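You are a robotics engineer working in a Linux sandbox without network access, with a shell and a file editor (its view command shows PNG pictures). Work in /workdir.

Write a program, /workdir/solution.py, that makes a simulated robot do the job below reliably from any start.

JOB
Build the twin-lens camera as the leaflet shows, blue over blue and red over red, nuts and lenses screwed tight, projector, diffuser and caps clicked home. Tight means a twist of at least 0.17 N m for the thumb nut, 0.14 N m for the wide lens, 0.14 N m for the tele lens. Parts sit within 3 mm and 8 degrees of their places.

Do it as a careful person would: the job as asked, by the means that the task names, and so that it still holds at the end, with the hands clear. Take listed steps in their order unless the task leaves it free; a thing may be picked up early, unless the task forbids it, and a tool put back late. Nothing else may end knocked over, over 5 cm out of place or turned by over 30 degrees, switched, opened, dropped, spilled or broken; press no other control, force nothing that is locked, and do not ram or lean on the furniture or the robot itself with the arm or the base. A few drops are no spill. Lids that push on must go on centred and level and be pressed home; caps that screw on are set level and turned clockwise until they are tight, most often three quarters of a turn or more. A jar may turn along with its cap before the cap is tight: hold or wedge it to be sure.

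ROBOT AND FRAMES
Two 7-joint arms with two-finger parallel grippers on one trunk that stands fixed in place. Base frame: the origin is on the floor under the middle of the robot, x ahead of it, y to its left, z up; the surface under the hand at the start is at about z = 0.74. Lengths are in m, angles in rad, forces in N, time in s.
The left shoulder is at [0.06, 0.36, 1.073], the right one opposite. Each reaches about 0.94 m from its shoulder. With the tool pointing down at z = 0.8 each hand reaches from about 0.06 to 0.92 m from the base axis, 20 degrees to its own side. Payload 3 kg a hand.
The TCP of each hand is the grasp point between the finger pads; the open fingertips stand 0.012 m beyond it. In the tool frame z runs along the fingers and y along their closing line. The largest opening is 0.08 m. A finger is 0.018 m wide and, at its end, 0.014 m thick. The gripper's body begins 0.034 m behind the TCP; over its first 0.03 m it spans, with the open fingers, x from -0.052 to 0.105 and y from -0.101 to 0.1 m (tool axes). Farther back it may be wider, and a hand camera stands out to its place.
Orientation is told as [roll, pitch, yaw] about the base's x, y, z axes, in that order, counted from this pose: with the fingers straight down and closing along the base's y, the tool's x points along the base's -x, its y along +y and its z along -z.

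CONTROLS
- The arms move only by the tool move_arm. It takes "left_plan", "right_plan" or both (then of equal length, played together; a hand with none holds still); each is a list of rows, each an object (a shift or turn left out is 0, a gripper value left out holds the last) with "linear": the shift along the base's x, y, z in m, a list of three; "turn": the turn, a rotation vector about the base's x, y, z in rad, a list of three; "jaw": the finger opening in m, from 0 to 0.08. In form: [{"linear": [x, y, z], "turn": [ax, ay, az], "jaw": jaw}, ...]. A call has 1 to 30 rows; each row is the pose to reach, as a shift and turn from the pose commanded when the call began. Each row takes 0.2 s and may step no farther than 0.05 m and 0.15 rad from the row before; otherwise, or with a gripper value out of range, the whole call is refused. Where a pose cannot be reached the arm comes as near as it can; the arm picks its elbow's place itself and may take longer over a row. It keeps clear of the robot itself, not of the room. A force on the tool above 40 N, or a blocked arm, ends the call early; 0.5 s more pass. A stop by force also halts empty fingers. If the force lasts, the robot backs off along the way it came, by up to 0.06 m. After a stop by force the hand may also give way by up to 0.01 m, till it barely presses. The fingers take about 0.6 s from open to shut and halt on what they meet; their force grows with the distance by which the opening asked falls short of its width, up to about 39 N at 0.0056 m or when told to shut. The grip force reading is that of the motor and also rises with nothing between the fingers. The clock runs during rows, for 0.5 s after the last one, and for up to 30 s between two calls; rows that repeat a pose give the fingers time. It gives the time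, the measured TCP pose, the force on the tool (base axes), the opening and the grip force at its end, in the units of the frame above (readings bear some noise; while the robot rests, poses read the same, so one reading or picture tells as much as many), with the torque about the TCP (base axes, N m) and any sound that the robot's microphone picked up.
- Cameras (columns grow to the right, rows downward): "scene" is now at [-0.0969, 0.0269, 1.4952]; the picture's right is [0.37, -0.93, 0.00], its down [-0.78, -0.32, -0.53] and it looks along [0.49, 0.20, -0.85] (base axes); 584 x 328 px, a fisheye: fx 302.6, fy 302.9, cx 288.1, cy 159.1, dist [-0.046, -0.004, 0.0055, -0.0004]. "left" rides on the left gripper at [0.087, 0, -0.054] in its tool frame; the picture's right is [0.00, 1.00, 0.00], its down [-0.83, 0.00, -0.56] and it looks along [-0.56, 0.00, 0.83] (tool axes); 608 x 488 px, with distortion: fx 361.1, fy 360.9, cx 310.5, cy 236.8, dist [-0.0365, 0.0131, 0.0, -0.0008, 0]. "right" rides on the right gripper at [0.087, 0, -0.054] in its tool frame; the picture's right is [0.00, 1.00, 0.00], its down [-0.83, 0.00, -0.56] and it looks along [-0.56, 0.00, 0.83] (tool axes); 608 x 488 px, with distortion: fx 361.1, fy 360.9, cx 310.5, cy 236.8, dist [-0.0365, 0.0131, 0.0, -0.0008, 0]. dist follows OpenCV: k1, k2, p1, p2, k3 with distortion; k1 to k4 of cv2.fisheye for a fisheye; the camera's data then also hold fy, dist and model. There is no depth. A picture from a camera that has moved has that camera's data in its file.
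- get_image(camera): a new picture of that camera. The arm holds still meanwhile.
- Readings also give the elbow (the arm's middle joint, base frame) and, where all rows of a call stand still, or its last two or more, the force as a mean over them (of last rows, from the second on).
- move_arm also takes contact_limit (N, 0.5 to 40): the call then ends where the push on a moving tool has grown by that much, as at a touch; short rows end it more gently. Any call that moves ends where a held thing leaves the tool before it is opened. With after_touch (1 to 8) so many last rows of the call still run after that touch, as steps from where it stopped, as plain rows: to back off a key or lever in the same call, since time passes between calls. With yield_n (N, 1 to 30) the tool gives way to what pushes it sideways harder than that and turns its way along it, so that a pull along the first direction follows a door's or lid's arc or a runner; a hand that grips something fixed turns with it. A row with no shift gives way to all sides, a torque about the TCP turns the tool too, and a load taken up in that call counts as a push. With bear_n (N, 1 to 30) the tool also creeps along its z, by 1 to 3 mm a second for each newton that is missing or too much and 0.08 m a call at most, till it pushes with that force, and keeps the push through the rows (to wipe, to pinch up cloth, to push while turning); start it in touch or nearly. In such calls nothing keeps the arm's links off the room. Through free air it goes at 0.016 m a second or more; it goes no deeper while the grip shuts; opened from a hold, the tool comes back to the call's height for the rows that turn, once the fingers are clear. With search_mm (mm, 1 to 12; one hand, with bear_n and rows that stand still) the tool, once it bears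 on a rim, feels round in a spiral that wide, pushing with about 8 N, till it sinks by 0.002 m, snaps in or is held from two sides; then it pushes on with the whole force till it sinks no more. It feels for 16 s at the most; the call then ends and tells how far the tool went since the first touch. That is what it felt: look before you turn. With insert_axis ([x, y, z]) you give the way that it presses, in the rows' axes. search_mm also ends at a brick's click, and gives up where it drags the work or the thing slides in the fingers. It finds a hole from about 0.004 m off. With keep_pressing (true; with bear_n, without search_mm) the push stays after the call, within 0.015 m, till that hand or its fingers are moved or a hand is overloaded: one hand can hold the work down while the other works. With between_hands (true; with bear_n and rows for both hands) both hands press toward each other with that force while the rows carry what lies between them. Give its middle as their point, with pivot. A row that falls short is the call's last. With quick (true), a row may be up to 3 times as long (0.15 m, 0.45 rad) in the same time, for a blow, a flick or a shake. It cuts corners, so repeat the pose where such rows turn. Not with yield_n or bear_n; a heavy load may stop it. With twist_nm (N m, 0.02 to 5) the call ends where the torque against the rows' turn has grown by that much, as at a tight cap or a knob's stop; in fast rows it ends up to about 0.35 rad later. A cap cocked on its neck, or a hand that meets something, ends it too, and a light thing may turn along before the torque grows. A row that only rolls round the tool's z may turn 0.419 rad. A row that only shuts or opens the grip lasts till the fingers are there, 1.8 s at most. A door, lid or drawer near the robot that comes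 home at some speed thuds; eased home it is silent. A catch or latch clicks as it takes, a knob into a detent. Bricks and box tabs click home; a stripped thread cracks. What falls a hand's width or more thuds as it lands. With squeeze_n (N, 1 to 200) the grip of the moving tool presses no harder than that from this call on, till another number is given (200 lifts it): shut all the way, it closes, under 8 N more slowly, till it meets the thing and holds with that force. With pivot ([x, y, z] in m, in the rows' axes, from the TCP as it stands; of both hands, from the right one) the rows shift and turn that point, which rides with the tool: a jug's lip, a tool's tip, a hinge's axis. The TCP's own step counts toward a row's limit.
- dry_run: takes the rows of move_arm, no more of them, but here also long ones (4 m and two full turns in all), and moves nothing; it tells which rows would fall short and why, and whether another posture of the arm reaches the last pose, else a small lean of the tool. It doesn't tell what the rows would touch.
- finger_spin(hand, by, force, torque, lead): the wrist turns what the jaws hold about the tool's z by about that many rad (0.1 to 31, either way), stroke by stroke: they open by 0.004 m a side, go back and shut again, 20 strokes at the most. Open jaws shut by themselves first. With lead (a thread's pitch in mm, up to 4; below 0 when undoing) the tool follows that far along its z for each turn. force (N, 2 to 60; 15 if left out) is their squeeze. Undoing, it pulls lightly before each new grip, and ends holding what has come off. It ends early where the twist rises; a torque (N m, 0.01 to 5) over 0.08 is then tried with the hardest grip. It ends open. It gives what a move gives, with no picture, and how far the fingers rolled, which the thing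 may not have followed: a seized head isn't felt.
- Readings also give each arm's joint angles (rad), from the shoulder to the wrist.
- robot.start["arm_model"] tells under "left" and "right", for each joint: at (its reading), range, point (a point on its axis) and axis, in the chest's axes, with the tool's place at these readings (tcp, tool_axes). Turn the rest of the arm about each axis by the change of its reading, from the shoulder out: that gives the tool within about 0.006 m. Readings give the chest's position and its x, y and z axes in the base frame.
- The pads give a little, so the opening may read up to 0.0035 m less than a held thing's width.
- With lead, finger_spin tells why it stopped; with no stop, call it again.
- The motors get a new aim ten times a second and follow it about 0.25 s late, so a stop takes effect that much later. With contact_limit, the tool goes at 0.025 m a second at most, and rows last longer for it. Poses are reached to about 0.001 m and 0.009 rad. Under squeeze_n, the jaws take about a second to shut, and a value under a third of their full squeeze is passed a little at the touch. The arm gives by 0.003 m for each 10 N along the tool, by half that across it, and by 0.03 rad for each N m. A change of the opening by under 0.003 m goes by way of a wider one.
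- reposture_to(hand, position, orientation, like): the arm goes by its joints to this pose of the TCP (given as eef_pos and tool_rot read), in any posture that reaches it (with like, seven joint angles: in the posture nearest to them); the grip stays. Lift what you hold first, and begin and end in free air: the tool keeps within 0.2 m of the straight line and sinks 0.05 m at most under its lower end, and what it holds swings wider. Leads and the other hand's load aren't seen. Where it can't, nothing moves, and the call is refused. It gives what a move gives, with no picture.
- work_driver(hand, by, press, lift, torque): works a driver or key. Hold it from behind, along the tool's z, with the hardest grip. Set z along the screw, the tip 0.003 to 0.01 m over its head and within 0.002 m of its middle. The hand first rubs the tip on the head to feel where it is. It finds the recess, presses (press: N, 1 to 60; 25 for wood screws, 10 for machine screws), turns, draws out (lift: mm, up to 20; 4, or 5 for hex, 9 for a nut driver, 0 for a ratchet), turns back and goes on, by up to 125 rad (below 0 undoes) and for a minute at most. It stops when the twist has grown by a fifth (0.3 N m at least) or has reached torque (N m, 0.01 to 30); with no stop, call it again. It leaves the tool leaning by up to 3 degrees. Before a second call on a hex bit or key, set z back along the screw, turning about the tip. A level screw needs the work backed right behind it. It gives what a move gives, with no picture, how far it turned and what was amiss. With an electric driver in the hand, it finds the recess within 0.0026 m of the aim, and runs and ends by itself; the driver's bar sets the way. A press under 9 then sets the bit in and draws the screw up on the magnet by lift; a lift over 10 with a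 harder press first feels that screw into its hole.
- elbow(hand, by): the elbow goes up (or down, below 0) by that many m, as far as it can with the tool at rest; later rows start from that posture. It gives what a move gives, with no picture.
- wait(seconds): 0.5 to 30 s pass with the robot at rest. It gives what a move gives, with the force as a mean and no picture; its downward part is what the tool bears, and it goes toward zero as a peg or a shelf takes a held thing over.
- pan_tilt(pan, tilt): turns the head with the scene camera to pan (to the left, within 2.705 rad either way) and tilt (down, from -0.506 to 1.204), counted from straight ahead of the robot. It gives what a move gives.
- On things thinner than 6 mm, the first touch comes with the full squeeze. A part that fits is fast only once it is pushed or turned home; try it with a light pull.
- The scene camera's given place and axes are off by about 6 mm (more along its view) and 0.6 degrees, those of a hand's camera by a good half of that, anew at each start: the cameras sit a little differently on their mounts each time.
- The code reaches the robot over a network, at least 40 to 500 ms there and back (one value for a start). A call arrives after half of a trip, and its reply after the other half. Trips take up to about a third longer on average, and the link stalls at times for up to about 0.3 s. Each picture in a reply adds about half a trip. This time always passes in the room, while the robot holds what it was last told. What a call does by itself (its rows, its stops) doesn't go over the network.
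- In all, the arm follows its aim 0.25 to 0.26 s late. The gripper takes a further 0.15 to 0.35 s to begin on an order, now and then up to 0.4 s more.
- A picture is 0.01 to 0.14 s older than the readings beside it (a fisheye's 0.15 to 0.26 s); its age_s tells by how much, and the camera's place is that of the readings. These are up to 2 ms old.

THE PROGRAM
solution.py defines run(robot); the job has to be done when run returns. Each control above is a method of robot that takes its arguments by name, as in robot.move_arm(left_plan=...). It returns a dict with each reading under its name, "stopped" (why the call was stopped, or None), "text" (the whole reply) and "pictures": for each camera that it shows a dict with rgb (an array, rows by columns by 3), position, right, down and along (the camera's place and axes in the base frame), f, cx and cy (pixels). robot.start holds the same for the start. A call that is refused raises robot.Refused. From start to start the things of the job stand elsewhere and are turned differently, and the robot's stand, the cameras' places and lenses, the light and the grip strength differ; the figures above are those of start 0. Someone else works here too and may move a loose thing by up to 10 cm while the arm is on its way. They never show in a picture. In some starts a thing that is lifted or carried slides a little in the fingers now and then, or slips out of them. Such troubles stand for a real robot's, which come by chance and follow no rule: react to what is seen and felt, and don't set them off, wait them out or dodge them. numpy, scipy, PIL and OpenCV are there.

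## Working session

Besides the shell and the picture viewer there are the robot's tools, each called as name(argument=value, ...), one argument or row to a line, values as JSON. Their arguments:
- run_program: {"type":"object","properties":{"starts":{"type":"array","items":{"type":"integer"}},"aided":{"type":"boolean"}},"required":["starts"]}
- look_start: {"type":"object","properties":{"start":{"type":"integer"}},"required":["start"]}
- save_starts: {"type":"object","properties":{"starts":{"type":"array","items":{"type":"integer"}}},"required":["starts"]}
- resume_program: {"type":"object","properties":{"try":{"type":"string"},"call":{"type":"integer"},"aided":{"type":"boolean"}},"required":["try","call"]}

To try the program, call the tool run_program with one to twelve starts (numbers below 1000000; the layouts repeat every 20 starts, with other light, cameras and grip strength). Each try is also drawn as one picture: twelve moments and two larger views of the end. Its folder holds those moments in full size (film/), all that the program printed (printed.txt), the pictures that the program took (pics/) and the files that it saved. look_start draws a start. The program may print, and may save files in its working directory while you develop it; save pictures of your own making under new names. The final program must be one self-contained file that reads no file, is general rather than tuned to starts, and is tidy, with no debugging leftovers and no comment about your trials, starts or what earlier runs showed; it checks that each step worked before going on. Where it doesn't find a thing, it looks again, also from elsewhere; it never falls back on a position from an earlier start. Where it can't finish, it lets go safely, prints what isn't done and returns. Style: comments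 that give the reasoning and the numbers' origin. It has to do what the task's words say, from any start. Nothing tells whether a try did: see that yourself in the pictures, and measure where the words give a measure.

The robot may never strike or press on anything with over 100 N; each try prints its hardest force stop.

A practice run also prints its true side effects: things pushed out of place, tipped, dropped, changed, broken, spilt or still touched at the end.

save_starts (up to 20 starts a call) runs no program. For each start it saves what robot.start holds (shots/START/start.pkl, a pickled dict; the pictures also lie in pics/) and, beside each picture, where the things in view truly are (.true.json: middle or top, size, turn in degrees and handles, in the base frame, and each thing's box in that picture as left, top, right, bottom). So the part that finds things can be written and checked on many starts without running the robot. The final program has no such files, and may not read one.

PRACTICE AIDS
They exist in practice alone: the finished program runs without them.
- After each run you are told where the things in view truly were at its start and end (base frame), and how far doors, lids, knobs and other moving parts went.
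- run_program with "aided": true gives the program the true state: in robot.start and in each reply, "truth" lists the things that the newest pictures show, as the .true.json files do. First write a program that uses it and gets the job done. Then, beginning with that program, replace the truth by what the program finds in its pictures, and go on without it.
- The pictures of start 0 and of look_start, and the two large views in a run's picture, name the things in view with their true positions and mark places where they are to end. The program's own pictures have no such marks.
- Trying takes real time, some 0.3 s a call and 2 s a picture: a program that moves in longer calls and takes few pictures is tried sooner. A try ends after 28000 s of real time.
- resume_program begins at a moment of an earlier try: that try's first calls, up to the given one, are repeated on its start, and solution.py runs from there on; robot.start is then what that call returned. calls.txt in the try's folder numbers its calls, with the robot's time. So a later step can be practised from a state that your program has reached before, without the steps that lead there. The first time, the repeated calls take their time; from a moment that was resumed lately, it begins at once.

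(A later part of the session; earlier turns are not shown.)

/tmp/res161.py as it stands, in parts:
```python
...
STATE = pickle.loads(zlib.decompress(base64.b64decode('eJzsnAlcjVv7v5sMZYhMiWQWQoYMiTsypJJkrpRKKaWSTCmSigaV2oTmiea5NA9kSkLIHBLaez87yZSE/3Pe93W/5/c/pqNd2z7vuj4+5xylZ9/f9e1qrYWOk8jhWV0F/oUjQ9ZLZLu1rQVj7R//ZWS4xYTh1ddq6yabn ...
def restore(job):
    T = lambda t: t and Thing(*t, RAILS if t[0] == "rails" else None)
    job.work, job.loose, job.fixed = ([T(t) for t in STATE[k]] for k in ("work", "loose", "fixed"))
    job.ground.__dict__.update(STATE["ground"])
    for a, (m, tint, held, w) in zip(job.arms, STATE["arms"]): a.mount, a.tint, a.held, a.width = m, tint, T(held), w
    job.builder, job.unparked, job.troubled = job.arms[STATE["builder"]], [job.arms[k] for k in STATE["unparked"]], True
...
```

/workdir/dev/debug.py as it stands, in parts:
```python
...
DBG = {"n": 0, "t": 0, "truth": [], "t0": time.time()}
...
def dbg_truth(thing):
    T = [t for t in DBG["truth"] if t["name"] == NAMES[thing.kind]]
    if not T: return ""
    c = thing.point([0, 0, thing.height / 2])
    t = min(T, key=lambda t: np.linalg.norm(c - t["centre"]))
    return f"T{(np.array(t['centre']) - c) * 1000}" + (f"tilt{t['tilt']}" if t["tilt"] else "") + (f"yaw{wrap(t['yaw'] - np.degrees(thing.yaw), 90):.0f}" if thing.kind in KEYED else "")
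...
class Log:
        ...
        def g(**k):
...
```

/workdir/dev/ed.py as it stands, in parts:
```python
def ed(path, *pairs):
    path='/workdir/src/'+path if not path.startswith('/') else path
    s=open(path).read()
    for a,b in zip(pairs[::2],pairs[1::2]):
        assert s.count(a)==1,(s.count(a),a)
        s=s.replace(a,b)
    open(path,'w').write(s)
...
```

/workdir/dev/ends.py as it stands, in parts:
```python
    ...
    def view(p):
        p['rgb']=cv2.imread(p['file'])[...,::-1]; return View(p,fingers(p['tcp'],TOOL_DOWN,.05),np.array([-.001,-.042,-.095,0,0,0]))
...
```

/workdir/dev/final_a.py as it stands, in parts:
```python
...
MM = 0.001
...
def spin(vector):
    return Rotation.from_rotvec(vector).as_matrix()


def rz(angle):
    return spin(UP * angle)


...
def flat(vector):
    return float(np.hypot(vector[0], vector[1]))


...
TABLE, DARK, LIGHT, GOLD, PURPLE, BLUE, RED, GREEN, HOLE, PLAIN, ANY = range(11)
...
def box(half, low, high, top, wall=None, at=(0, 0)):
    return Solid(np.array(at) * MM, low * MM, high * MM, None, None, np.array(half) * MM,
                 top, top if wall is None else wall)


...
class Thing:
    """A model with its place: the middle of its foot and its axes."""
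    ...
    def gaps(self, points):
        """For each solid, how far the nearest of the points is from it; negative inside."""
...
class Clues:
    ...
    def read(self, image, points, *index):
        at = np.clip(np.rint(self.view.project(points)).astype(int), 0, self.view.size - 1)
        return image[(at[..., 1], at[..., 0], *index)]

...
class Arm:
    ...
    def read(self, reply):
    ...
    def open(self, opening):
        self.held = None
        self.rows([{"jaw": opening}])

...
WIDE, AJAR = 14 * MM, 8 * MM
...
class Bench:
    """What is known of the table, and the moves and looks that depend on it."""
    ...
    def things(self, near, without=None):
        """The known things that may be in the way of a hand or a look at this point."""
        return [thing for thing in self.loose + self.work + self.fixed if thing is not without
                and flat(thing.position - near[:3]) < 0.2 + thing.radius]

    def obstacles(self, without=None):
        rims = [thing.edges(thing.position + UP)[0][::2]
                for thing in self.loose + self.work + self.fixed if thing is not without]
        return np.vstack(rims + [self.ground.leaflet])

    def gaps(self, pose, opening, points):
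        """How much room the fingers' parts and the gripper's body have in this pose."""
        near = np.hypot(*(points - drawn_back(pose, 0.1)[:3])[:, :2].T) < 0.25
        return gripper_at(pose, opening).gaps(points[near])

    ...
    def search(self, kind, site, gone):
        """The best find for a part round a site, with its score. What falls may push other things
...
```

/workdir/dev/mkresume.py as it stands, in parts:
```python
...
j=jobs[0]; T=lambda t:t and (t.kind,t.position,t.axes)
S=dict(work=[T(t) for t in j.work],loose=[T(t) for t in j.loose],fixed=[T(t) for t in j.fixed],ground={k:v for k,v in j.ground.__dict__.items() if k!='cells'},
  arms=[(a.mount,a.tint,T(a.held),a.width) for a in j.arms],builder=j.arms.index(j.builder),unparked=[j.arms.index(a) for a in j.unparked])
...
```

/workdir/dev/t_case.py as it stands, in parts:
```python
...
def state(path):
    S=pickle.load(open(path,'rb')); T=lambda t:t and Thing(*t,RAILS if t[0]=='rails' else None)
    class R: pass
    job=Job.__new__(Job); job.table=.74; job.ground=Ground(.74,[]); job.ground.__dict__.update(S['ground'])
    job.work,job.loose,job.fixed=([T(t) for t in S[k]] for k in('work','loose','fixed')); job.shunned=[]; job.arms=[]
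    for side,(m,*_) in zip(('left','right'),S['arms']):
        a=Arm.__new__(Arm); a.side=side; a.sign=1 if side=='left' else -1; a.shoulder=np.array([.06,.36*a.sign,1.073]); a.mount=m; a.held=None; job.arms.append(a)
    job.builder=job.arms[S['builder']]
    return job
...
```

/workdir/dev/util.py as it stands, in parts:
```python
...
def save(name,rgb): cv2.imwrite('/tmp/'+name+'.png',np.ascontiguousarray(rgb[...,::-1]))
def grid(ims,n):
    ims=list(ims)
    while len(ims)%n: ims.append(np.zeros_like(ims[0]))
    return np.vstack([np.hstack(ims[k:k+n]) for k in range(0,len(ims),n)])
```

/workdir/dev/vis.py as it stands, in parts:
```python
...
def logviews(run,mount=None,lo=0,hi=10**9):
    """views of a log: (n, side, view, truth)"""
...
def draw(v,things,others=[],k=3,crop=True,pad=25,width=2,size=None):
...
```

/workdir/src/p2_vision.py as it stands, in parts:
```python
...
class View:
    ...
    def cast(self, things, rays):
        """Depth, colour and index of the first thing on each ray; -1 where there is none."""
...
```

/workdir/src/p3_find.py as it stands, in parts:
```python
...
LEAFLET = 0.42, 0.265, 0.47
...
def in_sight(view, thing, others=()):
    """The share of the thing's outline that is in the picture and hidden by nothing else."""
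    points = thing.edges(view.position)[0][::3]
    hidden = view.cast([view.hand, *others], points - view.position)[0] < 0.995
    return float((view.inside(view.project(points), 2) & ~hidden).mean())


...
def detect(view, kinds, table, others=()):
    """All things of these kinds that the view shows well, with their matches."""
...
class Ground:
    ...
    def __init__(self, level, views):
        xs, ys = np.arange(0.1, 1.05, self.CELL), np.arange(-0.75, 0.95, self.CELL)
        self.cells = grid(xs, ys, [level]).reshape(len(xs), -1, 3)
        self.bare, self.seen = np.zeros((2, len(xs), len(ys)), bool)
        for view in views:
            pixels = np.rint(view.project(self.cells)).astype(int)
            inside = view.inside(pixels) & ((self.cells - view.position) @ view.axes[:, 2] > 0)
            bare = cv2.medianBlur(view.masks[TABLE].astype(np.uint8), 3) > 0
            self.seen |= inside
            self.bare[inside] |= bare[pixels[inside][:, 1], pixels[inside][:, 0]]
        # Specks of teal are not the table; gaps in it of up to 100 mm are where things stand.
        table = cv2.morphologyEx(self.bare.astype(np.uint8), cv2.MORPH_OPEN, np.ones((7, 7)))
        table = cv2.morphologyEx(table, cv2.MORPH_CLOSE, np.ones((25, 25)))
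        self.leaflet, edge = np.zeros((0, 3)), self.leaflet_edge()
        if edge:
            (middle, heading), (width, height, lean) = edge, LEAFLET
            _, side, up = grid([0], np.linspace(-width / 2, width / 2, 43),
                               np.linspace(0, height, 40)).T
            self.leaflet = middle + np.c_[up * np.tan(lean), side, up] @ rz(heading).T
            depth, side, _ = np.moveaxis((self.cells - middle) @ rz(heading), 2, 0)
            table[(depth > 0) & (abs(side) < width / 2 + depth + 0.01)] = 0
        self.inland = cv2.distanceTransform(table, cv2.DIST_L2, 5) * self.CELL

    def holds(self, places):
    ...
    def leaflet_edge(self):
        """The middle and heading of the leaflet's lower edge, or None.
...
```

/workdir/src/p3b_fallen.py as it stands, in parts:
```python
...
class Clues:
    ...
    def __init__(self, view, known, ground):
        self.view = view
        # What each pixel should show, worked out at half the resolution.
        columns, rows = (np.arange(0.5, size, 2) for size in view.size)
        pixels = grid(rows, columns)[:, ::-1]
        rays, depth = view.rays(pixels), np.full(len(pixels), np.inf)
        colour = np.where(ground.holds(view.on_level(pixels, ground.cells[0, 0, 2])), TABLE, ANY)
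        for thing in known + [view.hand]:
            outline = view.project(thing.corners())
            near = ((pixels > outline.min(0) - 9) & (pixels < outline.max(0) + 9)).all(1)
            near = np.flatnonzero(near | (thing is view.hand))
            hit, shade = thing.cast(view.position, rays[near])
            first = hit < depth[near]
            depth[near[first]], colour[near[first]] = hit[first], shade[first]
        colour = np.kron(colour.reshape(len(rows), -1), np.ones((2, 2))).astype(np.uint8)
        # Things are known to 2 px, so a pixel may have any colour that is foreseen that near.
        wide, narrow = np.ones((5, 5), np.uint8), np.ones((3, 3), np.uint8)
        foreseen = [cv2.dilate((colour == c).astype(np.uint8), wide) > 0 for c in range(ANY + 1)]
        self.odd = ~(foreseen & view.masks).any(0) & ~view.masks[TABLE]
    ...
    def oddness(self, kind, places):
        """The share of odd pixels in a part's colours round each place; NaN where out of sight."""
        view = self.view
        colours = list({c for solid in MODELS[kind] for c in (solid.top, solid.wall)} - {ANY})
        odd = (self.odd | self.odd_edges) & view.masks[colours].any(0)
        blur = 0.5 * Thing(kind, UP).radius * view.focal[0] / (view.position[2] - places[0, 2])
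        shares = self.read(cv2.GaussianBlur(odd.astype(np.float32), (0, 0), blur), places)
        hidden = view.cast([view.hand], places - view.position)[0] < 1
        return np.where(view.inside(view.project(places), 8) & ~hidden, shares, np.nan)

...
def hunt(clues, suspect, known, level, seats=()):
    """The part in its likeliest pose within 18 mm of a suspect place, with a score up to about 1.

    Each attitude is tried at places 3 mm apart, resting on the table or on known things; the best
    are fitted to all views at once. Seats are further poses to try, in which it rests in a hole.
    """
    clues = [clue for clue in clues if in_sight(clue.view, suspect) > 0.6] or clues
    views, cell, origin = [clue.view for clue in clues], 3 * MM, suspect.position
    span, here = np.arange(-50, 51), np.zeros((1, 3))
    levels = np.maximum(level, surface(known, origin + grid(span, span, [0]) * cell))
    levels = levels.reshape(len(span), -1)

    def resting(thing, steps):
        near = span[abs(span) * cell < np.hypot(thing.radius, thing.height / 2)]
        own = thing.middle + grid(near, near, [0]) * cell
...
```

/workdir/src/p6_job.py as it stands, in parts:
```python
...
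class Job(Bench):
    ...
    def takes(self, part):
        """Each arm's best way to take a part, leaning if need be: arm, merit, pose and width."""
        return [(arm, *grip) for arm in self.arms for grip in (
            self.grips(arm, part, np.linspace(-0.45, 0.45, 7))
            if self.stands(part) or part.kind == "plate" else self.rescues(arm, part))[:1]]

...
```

View /tmp/a.png

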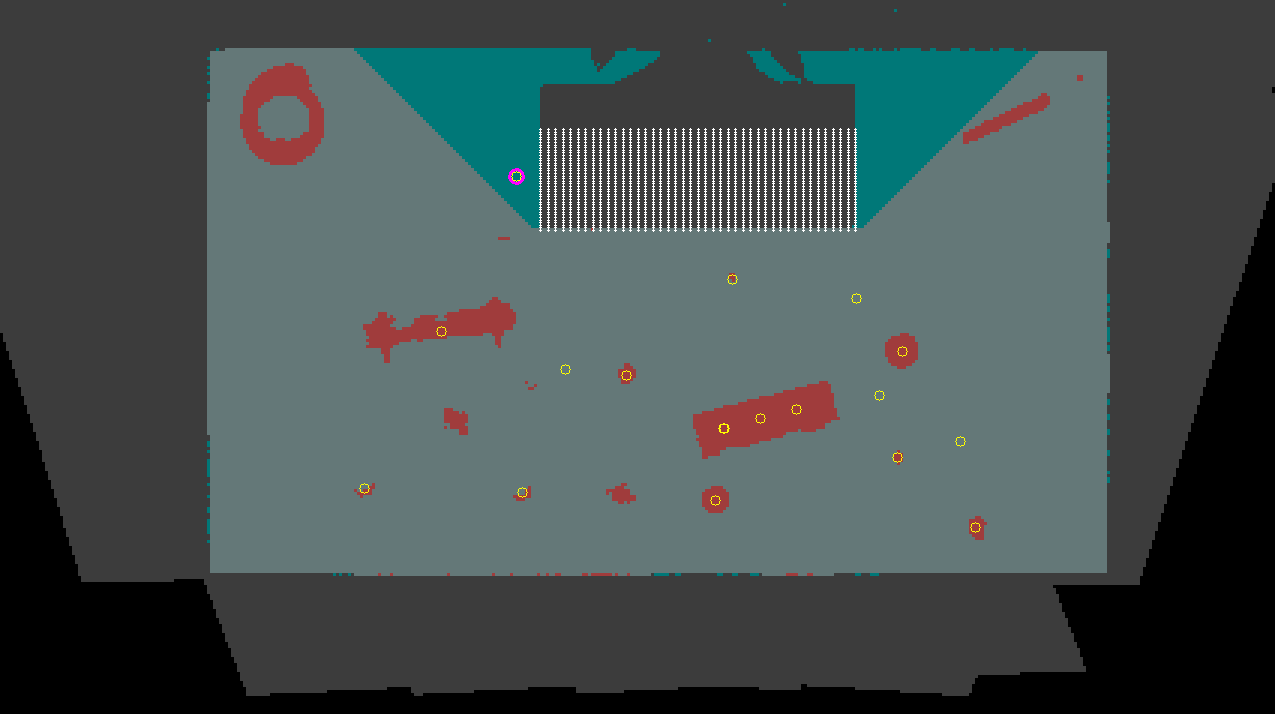

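View /tmp/b.png

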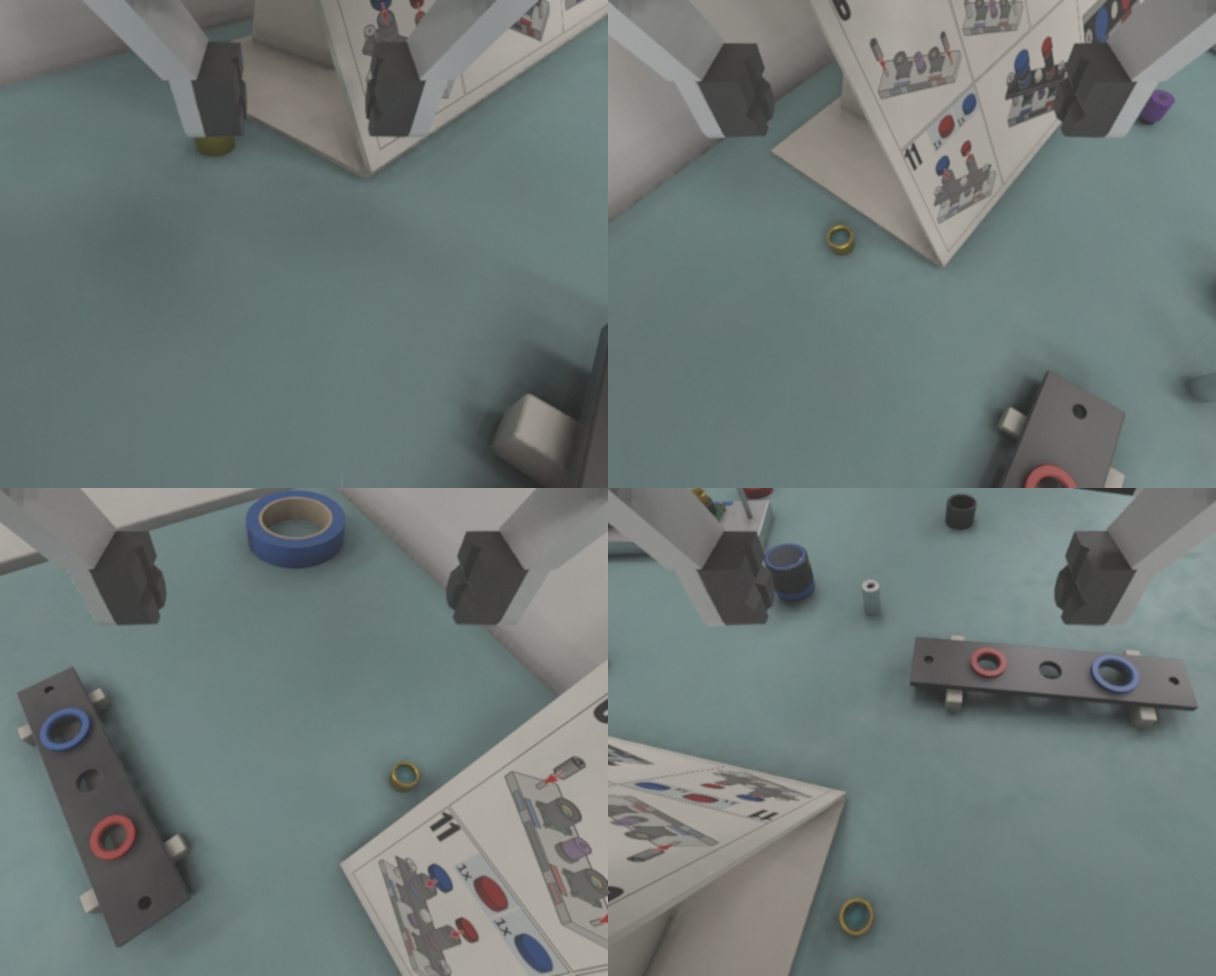

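```bash
cd /workdir && cat src/p1_models.py
```

```text
# ---------------------------------------------------------------- the parts

# Colours that a pixel can be tested for. HOLE is a spot darker than all around it, PLAIN is
# light without such a spot. Polished walls mirror the table, so they may have ANY colour.
TABLE, DARK, LIGHT, GOLD, PURPLE, BLUE, RED, GREEN, HOLE, PLAIN, ANY = range(11)

Solid = namedtuple("Solid", "centre low high radius bore half top wall")


def tube(radius, low, high, top, wall=None, bore=0, at=(0, 0)):
    return Solid(np.array(at) * MM, low * MM, high * MM, radius * MM, bore * MM, None,
                 top, top if wall is None else wall)


def box(half, low, high, top, wall=None, at=(0, 0)):
    return Solid(np.array(at) * MM, low * MM, high * MM, None, None, np.array(half) * MM,
                 top, top if wall is None else wall)


def spot(radius, level, colour, bore=0, at=(0, 0)):
    """A flat mark: a tube just high enough to be seen on the face that bears it."""
    return tube(radius, level, level + 0.02, colour, bore=bore, at=at)


def cap(radius, bore, colour):
    """Its hollow is lined with ANY colour, so that the rim tells when it lies upside down."""
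    return [tube(radius, 0, 11.7, colour, bore=bore), tube(bore, 9.8, 11.7, colour),
            tube(bore, 0, 9.8, ANY, bore=bore - 0.1), spot(bore, 9.78, ANY)]


# Sizes in mm, measured in close-up pictures, from the middle of each part's foot. On the base
# and the plate x runs from blue to red.
EYE_X, STUD_X, PIN_XY = 50, 98, 15
MODELS = {
    "base": [box((112.3, 35.5), 0, 18, LIGHT, ANY), tube(12.8, 18, 26, DARK, bore=8.8),
             box((22, 4.5), 18, 18.02, BLUE, at=(-EYE_X, -29.5)),
             box((22, 4.5), 18, 18.02, RED, at=(EYE_X, -29.5))]
    + [tube(2.9, 18, 62.3, ANY, at=(side * STUD_X, 0)) for side in (-1, 1)]
    + [tube(2.9, 18, 21.7, GOLD, at=at + (side * EYE_X, 0))
       for side in (-1, 1) for at in grid((-PIN_XY, PIN_XY), (-PIN_XY, PIN_XY))]
    + [tube(1.5, 21.7, 29, ANY, at=(side * EYE_X + pin, pin))
       for side in (-1, 1) for pin in (-PIN_XY, PIN_XY)],
    "board": [box((18.8, 18.8), 0, 2.2, GREEN), tube(13.3, 2.2, 14, DARK)]
    + [spot(3.4, 2.2, GOLD, 2.1, (side * PIN_XY, side * PIN_XY)) for side in (-1, 1)],
    "filter": [tube(9.7, 0.5, 14, GOLD, bore=8), tube(8, 0, 8.4, ANY)],
    "baffle": [tube(16.6, 0.5, 23, DARK, bore=14.5)],
    "projector": [tube(7.3, 0, 7.5, DARK), tube(10.7, 7.5, 27, PURPLE), spot(4, 27, ANY)],
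    "spacer": [tube(7.7, 0, 30, LIGHT, ANY), spot(4.5, 30, HOLE)],
    "plate": [box((110.8, 23.7), 0, 6.2, DARK), spot(8.8, 6.2, ANY)]
    + [spot(3.9, 6.2, ANY, at=(side * STUD_X, 0)) for side in (-1, 1)]
    + [tube(18.2, 6.2, 10, BLUE, bore=13.6, at=(-EYE_X, 0)), spot(13.6, 6.2, ANY, at=(-EYE_X, 0)),
       tube(14.3, 6.2, 10, RED, bore=9.7, at=(EYE_X, 0)), spot(9.7, 6.2, ANY, at=(EYE_X, 0))],
    "nut": [tube(6.8, 0, 4.2, ANY), tube(11.8, 4.2, 14, LIGHT, ANY), spot(3.4, 14, HOLE)],
    "diffuser": [tube(8, 0, 5.4, ANY), tube(11.8, 5.4, 15.4, LIGHT), tube(6, 15.4, 17.8, LIGHT),
                 spot(4, 17.8, PLAIN)],
    "wide": [tube(12, 0, 4.5, ANY), tube(19, 4.5, 6.8, DARK), tube(19.9, 6.8, 13, BLUE),
             tube(19.9, 13, 39.3, DARK), tube(18.2, 39.3, 40.3, BLUE, DARK), spot(16, 40.3, ANY)],
    "tele": [tube(8, 0, 4.5, ANY), tube(15, 4.5, 6.8, DARK), tube(15.8, 6.8, 13.3, RED),
             tube(15.8, 13.3, 58.4, DARK), tube(13.9, 58.4, 60.2, RED, DARK),
             spot(11.6, 60.2, ANY)],
    "blue cap": cap(23, 20.1, BLUE),
    "red cap": cap(18.4, 15.8, RED),
}
# The plate waits on two rails, which a flat bar joins.
PLATE_REST = 14
RAILS = [box((6, 35), 0, PLATE_REST, ANY, at=(side * 75, 0)) for side in (-1, 1)]
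RAILS.append(box((75, 7), 0, 4, ANY))


class Thing:
    """A model with its place: the middle of its foot and its axes."""

    def __init__(self, kind, position, axes=np.eye(3), solids=None):
        self.kind, self.position, self.axes = kind, np.array(position, float), axes
        self.solids = solids or MODELS[kind]
        self.height = max(solid.high for solid in self.solids)
        self.radius = max(solid.radius or flat(solid.half) for solid in self.solids)

    @property
    def yaw(self):
        return np.arctan2(self.axes[1, 0], self.axes[0, 0])

    @property
    def tilt(self):
        return np.arccos(np.clip(self.axes[2, 2], -1, 1))

    @property
    def middle(self):
        return self.point(UP * self.height / 2)

    def point(self, local):
        return self.position + np.asarray(local) @ self.axes.T

    def local(self, point):
        return (point - self.position) @ self.axes

    def moved(self, shift, turn=(0, 0, 0)):
        return Thing(self.kind, self.position + shift, spin(turn) @ self.axes, self.solids)

    def within(self, frame):
        """The thing as seen from another thing's place and axes."""
        return Thing(self.kind, frame.local(self.position), frame.axes.T @ self.axes, self.solids)

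    def on(self, frame):
        """The reverse of within. The axes are squared anew, or their rounding would compound."""
        axes = Rotation.from_matrix(frame.axes @ self.axes).as_matrix()
        return Thing(self.kind, frame.point(self.position), axes, self.solids)

    def gaps(self, points):
        """For each solid, how far the nearest of the points is from it; negative inside."""
        local, gaps = self.local(points), []
        for solid in self.solids:
            aside = local[:, :2] - solid.centre
            aside = (np.hypot(*aside.T) - solid.radius if solid.radius
                     else (abs(aside) - solid.half).max(1))
            beyond = np.maximum(solid.low - local[:, 2], local[:, 2] - solid.high)
            gaps.append(np.maximum(aside, beyond).min(initial=1))
        return np.array(gaps)

    def extent(self, directions):
        """How far the thing reaches along each direction, counted from the frame's origin."""
        local = directions @ self.axes
        level, along = local[..., :2], local[..., 2]
        return directions @ self.position + np.max([
            level @ s.centre + np.maximum(s.low * along, s.high * along)
            + (s.radius * np.linalg.norm(level, axis=-1) if s.radius else abs(level) @ s.half)
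            for s in self.solids], 0)

    @property
    def bottom(self):
        return -self.extent(-UP)

    def corners(self):
        """The corners of a box round the thing."""
        half = np.max([abs(s.centre) + (s.radius or s.half) for s in self.solids], 0)
        low = min(solid.low for solid in self.solids)
        return self.point(grid((-half[0], half[0]), (-half[1], half[1]), (low, self.height)))

    def cast(self, origin, rays):
        """Where each ray first meets the thing (in ray lengths), and the colour there."""
        origin, rays = self.local(origin), rays @ self.axes + 1e-12
        depth, colour = np.full(len(rays), np.inf), np.full(len(rays), TABLE)
        for solid in self.solids:
            start = origin[:2] - solid.centre
            faces = np.sort((np.array([solid.low, solid.high]) - origin[2]) / rays[:, 2:], 1)
            if solid.radius:
                enter, leave = through_circle(start, rays[:, :2], solid.radius)
            else:
                near, far = (-solid.half - start) / rays[:, :2], (solid.half - start) / rays[:, :2]
                enter, leave = np.minimum(near, far).max(1), np.maximum(near, far).min(1)
            hit = np.maximum(enter, faces[:, 0])
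            if solid.bore:
                enter, inner_wall = through_circle(start, rays[:, :2], solid.bore)
                hit = np.where((enter < hit) & (hit < inner_wall), inner_wall, hit)
            first = (hit > 0) & (hit < np.minimum(leave, faces[:, 1])) & (hit < depth)
            depth[first] = hit[first]
            colour[first] = np.where(hit == faces[:, 0], solid.top, solid.wall)[first]
        return depth, colour

    def edges(self, eye):
        """Points 2 mm apart on all rims and outlines as seen from eye, with their tangents."""
        eye, lines = self.local(eye), []

        def line(start, end):
            count = int(np.linalg.norm(end - start) / (2 * MM))
            if count:
                along = (np.arange(count)[:, None] + 0.5) / count
                lines.append(np.c_[start + along * (end - start), np.tile(end - start, (count, 1))])

        for solid in self.solids:
            foot, head = (np.r_[solid.centre, level] for level in (solid.low, solid.high))
            ends = (head, foot) if solid.high - solid.low > 0.1 * MM else (head,)
            if solid.radius:
                for end, radius in [(e, solid.radius) for e in ends] + [(head, solid.bore)]:
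                    angle = np.linspace(0, 2 * np.pi, int(np.pi * radius / MM), endpoint=False)
                    out = np.c_[np.cos(angle), np.sin(angle), 0 * angle]
                    lines.append(np.c_[end + radius * out, np.cross(UP, out)])
                to_eye = eye - foot
                graze = np.arccos(min(1, solid.radius / max(flat(to_eye), MM)))
                for angle in np.arctan2(to_eye[1], to_eye[0]) + np.array([-graze, graze]):
                    out = solid.radius * rz(angle)[:, 0]
                    line(foot + out, head + out)
            else:
                ring = np.c_[solid.half * [[-1, -1], [1, -1], [1, 1], [-1, 1]], np.zeros(4)]
                for k in range(4):
                    for end in ends:
                        line(end + ring[k - 1], end + ring[k])
        lines = np.vstack(lines)
        tangents = lines[:, 3:] / np.linalg.norm(lines[:, 3:], axis=1, keepdims=True)
        return self.point(lines[:, :3]), tangents @ self.axes.T


def through_circle(start, steps, radius):
    """Where flat rays enter and leave a circle round the origin; a miss gives an empty span."""
    a, b = (steps ** 2).sum(1), steps @ start
    root = np.sqrt(np.maximum(b * b - a * (start @ start - radius ** 2), 0))
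    return (-b - root) / a, (-b + root) / a


def merged(things):
    """One thing made of several that stand square on the first."""
    solids = []
    for thing in things:
        x, y, z = things[0].local(thing.position)
        solids += [s._replace(centre=s.centre + (x, y), low=s.low + z, high=s.high + z)
                   for s in thing.solids]
    return Thing(things[0].kind, things[0].position, things[0].axes, solids)


def fingers(position, axes, opening):
    """The two fingers, a little oversize, as a thing in the tool's axes."""
    inner = opening / 2 / MM
    solids = [box((10, 8), -9, 13, ANY, at=(0, side * (inner + 7.5))) for side in (-1, 1)]
    solids += [box((13, 13), -60, -5, ANY, at=(0, side * (inner + 16))) for side in (-1, 1)]
    return Thing("fingers", position, axes, solids)
```

```bash
cd /workdir && sed -n 95,315p src/p2_vision.py
```

```text
def stencil(view, thing, others, halo, rays=3000):
    """Points on the thing that the view should show, with their colours.

    With halo, also points in a band of 2 to 5 mm round its outline, which should show the table.
    """
    outline = view.project(thing.corners())
    per_mm = view.focal[0] * MM / max((thing.position - view.position) @ view.axes[:, 2], 0.05)
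    low = np.maximum(outline.min(0) - 6 * per_mm, 1)
    high = np.minimum(outline.max(0) + 6 * per_mm, view.size - 2)
    if (high - low).min() < 4:
        return np.zeros((0, 3)), np.zeros(0, int)
    step = max(1, np.sqrt((high - low).prod() / rays))
    columns, rows = (np.arange(a, b, step) for a, b in zip(low, high))
    rays = view.rays(grid(columns, rows))
    depth, colour, index = view.cast([thing, view.hand] + others, rays)
    keep = index == 0
    if halo:
        empty = (index < 0).reshape(len(columns), -1).astype(np.uint8)
        away = cv2.distanceTransform(empty, cv2.DIST_L2, 3).ravel() * step / per_mm
        own = (index != 0).reshape(len(columns), -1).astype(np.uint8)
        near = cv2.distanceTransform(own, cv2.DIST_L2, 3).ravel() * step / per_mm
        band = (away > 2) & (near < 5 + step / per_mm)
        depth[band] = (thing.position - view.position) @ view.axes[:, 2]
        keep |= band
    return view.position + rays[keep] * depth[keep, None], colour[keep]


def agreement(view, points, colours, floor=0):
    """How well stencils (one for each leading index) fit: 1 is perfect.

    Each colour counts alike, so a thin ring or a small hole weighs as much as a large wall. With
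    a floor, a colour that is missing altogether still counts as much as that.
    """
    pixels = np.clip(np.rint(view.project(points)).astype(int), 0, view.size - 1)
    hits = view.masks[colours, pixels[..., 1], pixels[..., 0]]
    shares = [hits[..., colours == c].mean(-1) for c in set(colours) - {ANY}
              if (colours == c).sum() > 3]
    if not shares:
        return np.zeros(points.shape[:-2])
    return np.maximum(shares, floor).prod(0) ** (1 / len(shares))


def match(view, thing, others=(), halo=False, floor=0):
    return float(agreement(view, *stencil(view, thing, list(others), halo), floor))


def slide(view, thing, reach, turns=(0,), others=(), halo=True):
    """The thing at the level shift (within reach) and turn where its colours fit best."""
    points, colours = stencil(view, thing, list(others), halo)
    if not len(points):
        return thing
    # 80 points of each colour are enough to rank the places.
    few = np.concatenate([np.flatnonzero(colours == c)[::1 + (colours == c).sum() // 80]
                          for c in set(colours)])
    points, colours = points[few] - thing.position, colours[few]
    steps = np.linspace(-reach, reach, 1 + 2 * max(5, int(reach / (4 * MM))))
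    shifts = grid(steps, steps, [0])
    scores = np.array([agreement(view, (thing.position + shifts)[:, None] + points @ rz(turn).T,
                                 colours, 0.02) for turn in turns])
    best = scores >= scores.max() - 0.01
    k = np.argmax(best.sum(1))
    return thing.moved(shifts[best[k]].mean(0), UP * turns[k])


Edges = namedtuple("Edges", "points normals pixels expected")


def borders(view, thing, others, margin):
    """Points on the thing's visible colour borders, with their pixels and normals."""
    points, tangents = thing.edges(view.position)
    pixels = view.project(points)
    along = view.project(points + tangents * 0.1 * MM) - pixels
    normals = along[:, ::-1] * (1, -1) / (np.linalg.norm(along, axis=1, keepdims=True) + 1e-9)
    keep = view.inside(pixels, margin)
    points, pixels, normals = points[keep], pixels[keep], normals[keep]
    if not len(points):
        return points, pixels, normals
    scene = [view.hand, thing, *others]
    # A point is hidden by anything more than 0.5% nearer the camera, or next to a finger.
    visible = view.cast(scene, points - view.position)[0] > 0.995
    (_, colour_a, index_a), (_, colour_b, index_b) = (
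        view.cast(scene, view.rays(pixels + side * normals)) for side in (-1, 1))
    keep = visible & (colour_a != colour_b) & (index_a != 0) & (index_b != 0)
    keep &= (colour_a != PLAIN) & (colour_b != PLAIN)
    return points[keep], pixels[keep], normals[keep]


def find_edges(view, thing, others, width):
    """Pairs the thing's borders with the nearest strong edges in the picture."""
    points, pixels, normals = borders(view, thing, others, width + 2)
    if not len(points):
        return Edges(points, normals, pixels, 0)
    offsets = np.arange(-width - 1, width + 1.1, 0.25)
    across = (pixels[:, None] + normals[:, None] * offsets[:, None]).astype(np.float32)
    profile = cv2.remap(view.rgb, across[..., 0], across[..., 1], cv2.INTER_LINEAR)
    profile = cv2.GaussianBlur(profile, (9, 1), 2, borderType=cv2.BORDER_REPLICATE)
    slope, offsets = np.linalg.norm(profile[:, 4:] - profile[:, :-4], axis=2), offsets[2:-2]
    peaks = (slope[:, 1:-1] >= slope[:, :-2]) & (slope[:, 1:-1] >= slope[:, 2:])
    appeal = slope[:, 1:-1] * peaks * np.exp(-0.5 * (offsets[1:-1] / width) ** 2)
    row, peak = np.arange(len(points)), appeal.argmax(1) + 1
    before, top, after = (slope[row, peak + k] for k in (-1, 0, 1))
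    offset = offsets[peak] + 0.125 * (after - before) / np.maximum(2 * top - before - after, 1e-3)
    # Grain alone gives slopes of up to 4 grey levels a pixel.
    keep = (appeal.max(1) > 0) & (top > 5)
    found = pixels + normals * offset[:, None]
    return Edges(points[keep], normals[keep], found[keep], len(points))


def misses(views, edges, points):
    """How many pixels the points lie beside the edges that they were paired with."""
    return np.concatenate([((view.project(at) - e.pixels) * e.normals).sum(1)
                           for view, e, at in zip(views, edges, points)])


def solve(residuals, spread, start):
    """Robust Gauss-Newton on pixel residuals; spread is each unknown's prior deviation."""
    free, x = np.flatnonzero(spread), np.array(start, float)
    prior = np.diag(1 / np.asarray(spread, float)[free] ** 2)
    for scale in (2, 1, 0.5, 0.5):
        r = residuals(x)
        slopes = np.array([residuals(x + 1e-5 * np.eye(len(x))[k]) - r for k in free]) / 1e-5
        weighted = slopes / (1 + (r / scale) ** 2)
        x[free] -= np.linalg.solve(weighted @ slopes.T + prior, weighted @ r + prior @ x[free])
    return x


def fit(views, thing, spread, others=(), axes=np.eye(3), widths=(4, 2, 1.5)):
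    """Moves the thing onto the pictures' edges.

    spread gives the prior deviation of three shifts and three turns along axes; 0 holds one
    fixed. Returns the moved thing and the share of its edges that lie within a pixel.
    """
    def placed(x):
        return thing.moved(axes @ x[:3], axes @ x[3:])

    x, share = np.zeros(6), 0
    for width in widths:
        edges = [find_edges(view, placed(x), list(others), width) for view in views]
        if sum(len(e.points) for e in edges) < 8:
            return placed(x), 0
        local = [placed(x).local(e.points) for e in edges]

        def residuals(x):
            return misses(views, edges, map(placed(x).point, local))

        x = solve(residuals, spread, x)
        share = (abs(residuals(x)) < 1).sum() / sum(e.expected for e in edges)
    return placed(x), share


def slope_tensor(view):
    """For each pixel, the three terms of the squared slope along a direction: xx, xy and yy."""
    smooth = cv2.GaussianBlur(view.rgb, (0, 0), 1)
    across, down = (cv2.Sobel(smooth, -1, *order) / 8 for order in ((1, 0), (0, 1)))
    return np.stack([across * across, 2 * across * down, down * down], -1).sum(2)


def squares(directions):
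    """The weights of those three terms for each of the directions."""
    return directions[:, [0, 0, 1]] * directions[:, [0, 1, 1]]


def rake(view, thing, spans, others, axes):
    """Tries every move within spans (three shifts, three turns along axes), 2.5 px apart, and
    gives the thing after the one that lays most of its borders on edges."""
    points, pixels, normals = borders(view, thing, others, 2)
    if len(points) < 8:
        return thing
    few = slice(None, None, 1 + len(points) // 150)
    arms, pixels, normals = points[few] - thing.position, pixels[few], normals[few]

    def project(moves):
        turns = Rotation.from_rotvec(moves[:, 3:] @ axes.T).as_matrix().transpose(0, 2, 1)
        return view.project((thing.position + moves[:, :3] @ axes.T)[:, None] + arms @ turns)

    sweeps = np.percentile(abs(((project(np.diag(spans)) - pixels) * normals).sum(2)), 85, axis=1)
    shares = grid(*(np.arange(-n, n + 1) / max(n, 1) for n in np.minimum(sweeps // 2.5, 10)))
    tensor = slope_tensor(view)
    weights, scores = squares(normals), []
    for batch in np.array_split(shares, 1 + len(shares) // 2000):
        at = np.clip(np.rint(project(batch * spans)).astype(int), 0, view.size - 1)
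        slope = np.sqrt(abs((tensor[at[..., 1], at[..., 0]] * weights).sum(2)))
        # A slope of 4 grey levels a pixel counts half; of equal moves the smaller wins.
        scores.append((slope / (slope + 4)).mean(1) - 0.01 * (batch ** 2).sum(1))
    move = shares[np.concatenate(scores).argmax()] * spans
    return thing.moved(axes @ move[:3], axes @ move[3:])


def pin_down(view, starts, spans, others=(), axes=np.eye(3)):
    """The best fit within spans of any of the starts, and the share of its edges that fit.

    A fit alone may lock on to a neighbouring edge once its start is 1.5 mm off.
    """
    starts = [starts[0]] + [rake(view, start, spans, others, axes) for start in starts]
    fits = [fit([view], start, np.array(spans) / 3, others, axes, (3, 2, 1.5)) for start in starts]
    return max(fits, key=lambda found: found[1])


def fit_mount(views, thing, mount, others=()):
    """Solves for the camera's mount and the thing's place together, from views all round it.

    An error of the mount turns with the hand while the thing stays put; that tells them apart.
    """
    others, x = list(others), np.zeros(10)
    # The priors are the stated mount errors, then wide ones for the thing's x, y and yaw.
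    spread = np.r_[[4 * MM] * 3, [0.006] * 3, 0.02, 0.02, 0, 0.1]
    loose = (5 * MM, 5 * MM, 3 * MM, 0.005, 0.005, 0.03)
    seen = [fit([v], slide(v, thing, 10 * MM, (0,), others), loose, others)[0] for v in views]
    for width in (2, 2, 1.5):
        edges = [find_edges(view, t, others, width) for view, t in zip(views, seen)]
        local = [t.local(e.points) for t, e in zip(seen, edges)]

        def residuals(x):
            for view in views:
                view.remount(mount + x[:6])
            return misses(views, edges, map(thing.moved(x[6:9], UP * x[9]).point, local))

        x = solve(residuals, spread, x)
        share = (abs(residuals(x)) < 1).sum() / max(1, sum(e.expected for e in edges))
        seen = [thing.moved(x[6:9], UP * x[9])] * len(views)
    return mount + x[:6], seen[0], share
```

```bash
cd /workdir/dev && cat ed.py && cat > /tmp/e1.py <<'E'
from ed import *
ed('/workdir/src/p3_find.py','''        self.leaflet, edge = np.zeros((0, 3)), self.leaflet_edge()
        if edge:
            (middle, heading), (width, height, lean) = edge, LEAFLET
            _, side, up = grid([0], np.linspace(-width / 2, width / 2, 43),
                               np.linspace(0, height, 40)).T
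            self.leaflet = middle + np.c_[up * np.tan(lean), side, up] @ rz(heading).T
            depth, side, _ = np.moveaxis((self.cells - middle) @ rz(heading), 2, 0)
            table[(depth > 0) & (abs(side) < width / 2 + depth + 0.01)] = 0
        self.inland = cv2.distanceTransform(table, cv2.DIST_L2, 5) * self.CELL
''','''        # The leaflet as points to keep away from, and as a screen that hides things.
        self.leaflet, self.screens, edge = np.zeros((0, 3)), [], self.leaflet_edge()
        if edge:
            (middle, heading), (width, height, lean) = edge, LEAFLET
            side, up = grid(np.linspace(-width / 2, width / 2, 43), np.linspace(0, height, 40)).T
            face = np.c_[up * np.tan(lean), side, up]
            # No hand can come down into the space under it, so its sides are walled up.
            walls = [face[abs(side) == width / 2] * (1, 1, k / 10) for k in range(10)]
            self.leaflet = middle + np.vstack([face, *walls]) @ rz(heading).T
            sheet = box((5, width / 2 / MM + 5), 0, height / np.cos(lean) / MM + 5, ANY)
            self.screens = [Thing("leaflet", middle, rz(heading) @ spin((0, lean, 0)), [sheet])]
            depth, side, _ = np.moveaxis((self.cells - middle) @ rz(heading), 2, 0)
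            table[(depth > 0) & (abs(side) < width / 2 + self.CELL)] = 0
        self.inland = cv2.distanceTransform(table, cv2.DIST_L2, 5) * self.CELL
''')
ed('/workdir/src/p3b_fallen.py','''        self.view = view
''','''        self.view, self.screens = view, [view.hand] + ground.screens
''','''        for thing in known + [view.hand]:''','''        for thing in known + self.screens:''',
'''np.flatnonzero(near | (thing is view.hand))''','''np.flatnonzero(near | (thing in self.screens))''',
'''view.cast([view.hand], places''','''view.cast(self.screens, places''',
'''if in_sight(clue.view, suspect) > 0.6]''','''if in_sight(clue.view, suspect, clue.screens) > 0.6]''')
E
cp /tmp/e1.py e1.py && ./py e1.py; rm e1.py; grep -n "in_sight(clue" ../src/p3b_fallen.py; grep -n "def cast" -A14 ../src/p2_vision.py; sed -n 1,20p util.py
```

```text
def ed(path, *pairs):
    path='/workdir/src/'+path if not path.startswith('/') else path
    s=open(path).read()
    for a,b in zip(pairs[::2],pairs[1::2]):
        assert s.count(a)==1,(s.count(a),a)
        s=s.replace(a,b)
    open(path,'w').write(s)
def between(path,a,b,new):
    path='/workdir/src/'+path
    s=open(path).read(); assert s.count(a)==1,a
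    i=s.index(a); j=s.index(b,i) if b else len(s)
    open(path,'w').write(s[:i]+new+s[j:])
123:    clues = [clue for clue in clues if in_sight(clue.view, suspect, clue.screens) > 0.6] or clues
50:    def cast(self, things, rays):
51-        """Depth, colour and index of the first thing on each ray; -1 where there is none."""
52-        depth, colour = np.full(len(rays), np.inf), np.full(len(rays), TABLE)
53-        index = np.full(len(rays), -1)
54-        for k, thing in enumerate(things):
55-            hit, shade = thing.cast(self.position, rays)
56-            first = hit < depth
57-            depth[first], colour[first], index[first] = hit[first], shade[first], k
58-        return depth, colour, index
59-
60-
61-def colour_masks(rgb, tint):
62-    """Sorts pixels by their colour relative to the teal table, which cancels the light's cast.
63-
64-    Colours are log ratios. Relative to the table, (red/green, blue/green) is (0.22, 0) for grey,
import pickle, numpy as np, cv2, glob
def readlog(d,pics=True):
    if not d.startswith('/'): d=sorted(glob.glob('/workdir/runs/'+d+'*'))[0]
    out=[]
    with open(d+'/log.pkl','rb') as f:
        while True:
            try: out.append(pickle.load(f))
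            except EOFError: break
    files={c:sorted((f for f in glob.glob('%s/pics/*_%s.png'%(d,c)) if '/000_' not in f),key=lambda f:int(f.split('/')[-1].split('_')[0])) for c in('left','right','scene')}
    for n,name,k,e in out:
        for c,p in e.get('pictures',{}).items():
            if 'rgb' not in p and pics: p['rgb']=cv2.imread(files[c].pop(0))[...,::-1]
    return out
def up(i,k): return cv2.resize(i,None,fx=k,fy=k,interpolation=cv2.INTER_CUBIC)
def gam(i,g=0.7): return (255*(i/255.)**g).astype(np.uint8)
def save(name,rgb): cv2.imwrite('/tmp/'+name+'.png',np.ascontiguousarray(rgb[...,::-1]))
def grid(ims,n):
    ims=list(ims)
    while len(ims)%n: ims.append(np.zeros_like(ims[0]))
    return np.vstack([np.hstack(ims[k:k+n]) for k in range(0,len(ims),n)])
```

```bash
cd /workdir/dev && cat > e1.py <<'E'
from ed import *
ed('/workdir/src/p3_find.py','''[pixels[inside][:, 1], pixels[inside][:, 0]]
''','''[pixels[inside][:, 1], pixels[inside][:, 0]]
        self.chart()

    def chart(self):
        """Works out where the leaflet stands, and how far each cell is from it or the edge."""
''')
ed('/workdir/dev/mkresume.py',"if k!='cells'}","if k in('bare','seen')}",'job.ground.__dict__.update(STATE["ground"])','job.ground.__dict__.update(STATE["ground"]); job.ground.chart()')
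ed('/workdir/dev/t_case.py',"job.ground.__dict__.update(S['ground'])","job.ground.__dict__.update(S['ground']); job.ground.chart(); job.seats=[]")
for f in('/tmp/res169.py','/tmp/res161.py'): ed(f,'job.ground.__dict__.update(STATE["ground"])','job.ground.__dict__.update(STATE["ground"]); job.ground.chart()')
E
./py e1.py; rm e1.py; cat > t_search.py <<'E'
"""t_search RUN state.pkl lo hi kind: Bench.search on the logged views"""
exec(open('/workdir/dev/t_case.py').read().split("if __name__")[0])
run,path,lo,hi,kind=sys.argv[1:6]
job=state(path); V=logviews(run,{a.side:a.mount for a in job.arms},int(lo),int(hi))[-3:]
print([v.n for v in V]); DBG['truth']=[t for v in V for t in v.truth]
site=np.r_[np.mean([v.hand.position for v in V],0)[:2],.74]
job.loose=[p for p in job.loose if p.kind!=kind or flat(p.position-site)>.03]
job.views_round=lambda p:V; gone=[]
score,part=job.search(kind,site,gone); print(score,[g.kind for g in gone])
for f in sorted(DBG['hunt'],key=lambda f:-f[0])[:3]: print('  %.2f'%f[1],np.array(f[2].info),round(np.degrees(f[2].tilt)))
K=job.work+job.loose+job.fixed
for v in V: print('detect',[(round(s,2),dbg_truth(t)) for s,t in detect(v,[kind],.74,K)])
if part:
    if part.tilt<.1 and abs(part.position[2]-.74)<.0025: part=Thing(kind,[*part.position[:2],.74],rz(part.yaw))
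    job.loose.append(part)
    print([(a.side,round(m,3),np.degrees(p[3:]),job.gaps(p,w+WIDE,job.obstacles(part))*1000) for a,m,p,w in job.takes(part)])
    save('a',util.grid([draw(v,[part],K,4,size=480) for v in V],3))
E
./py t_search.py 041_start169 /tmp/res169.pkl 356 367 filter; ./py t_search.py 041_start161 /tmp/res161.pkl 153 166 board
```

```text
[356, 361, 367]
[0 0s] seek filter [808. 262.] 0.86 [815.7  260.81 747.31] 3 T[ 0.3   0.19 -0.31]
0.862384661887548 []
  0.86 [0.89 0.87 1.   0.06] 3
  0.88 [0.92 0.85 1.   0.13] 3
  0.86 [0.89 0.86 1.   0.17] 4
detect [(0.94, 'T[0.37 0.33 0.  ]')]
detect [(0.92, 'T[ 0.27 -0.29  0.  ]')]
detect [(1.0, 'T[0.17 0.15 0.  ]')]
[]
[157, 160, 164]
[0 0s]   work [-0.09 -0.09  0.  ] 0.0022 0.9 0.93 T[ 0.13 -0.33 -0.15]yaw-0
[0 0s] seek board [512. 134.] 0.46 [509.47 134.34 746.91] 0 T[ 0.53 -0.34  0.09]yaw-0
0.45731868230597394 []
  0.46 [ 0.74  0.69  0.98 23.09] 0
  0.41 [0.41 0.65 0.88 0.13] 0
  0.38 [0.41 0.66 0.93 0.39] 10
detect []
detect [(0.86, 'T[ 0.38 -0.    0.  ]yaw-0')]
detect []
[]
```

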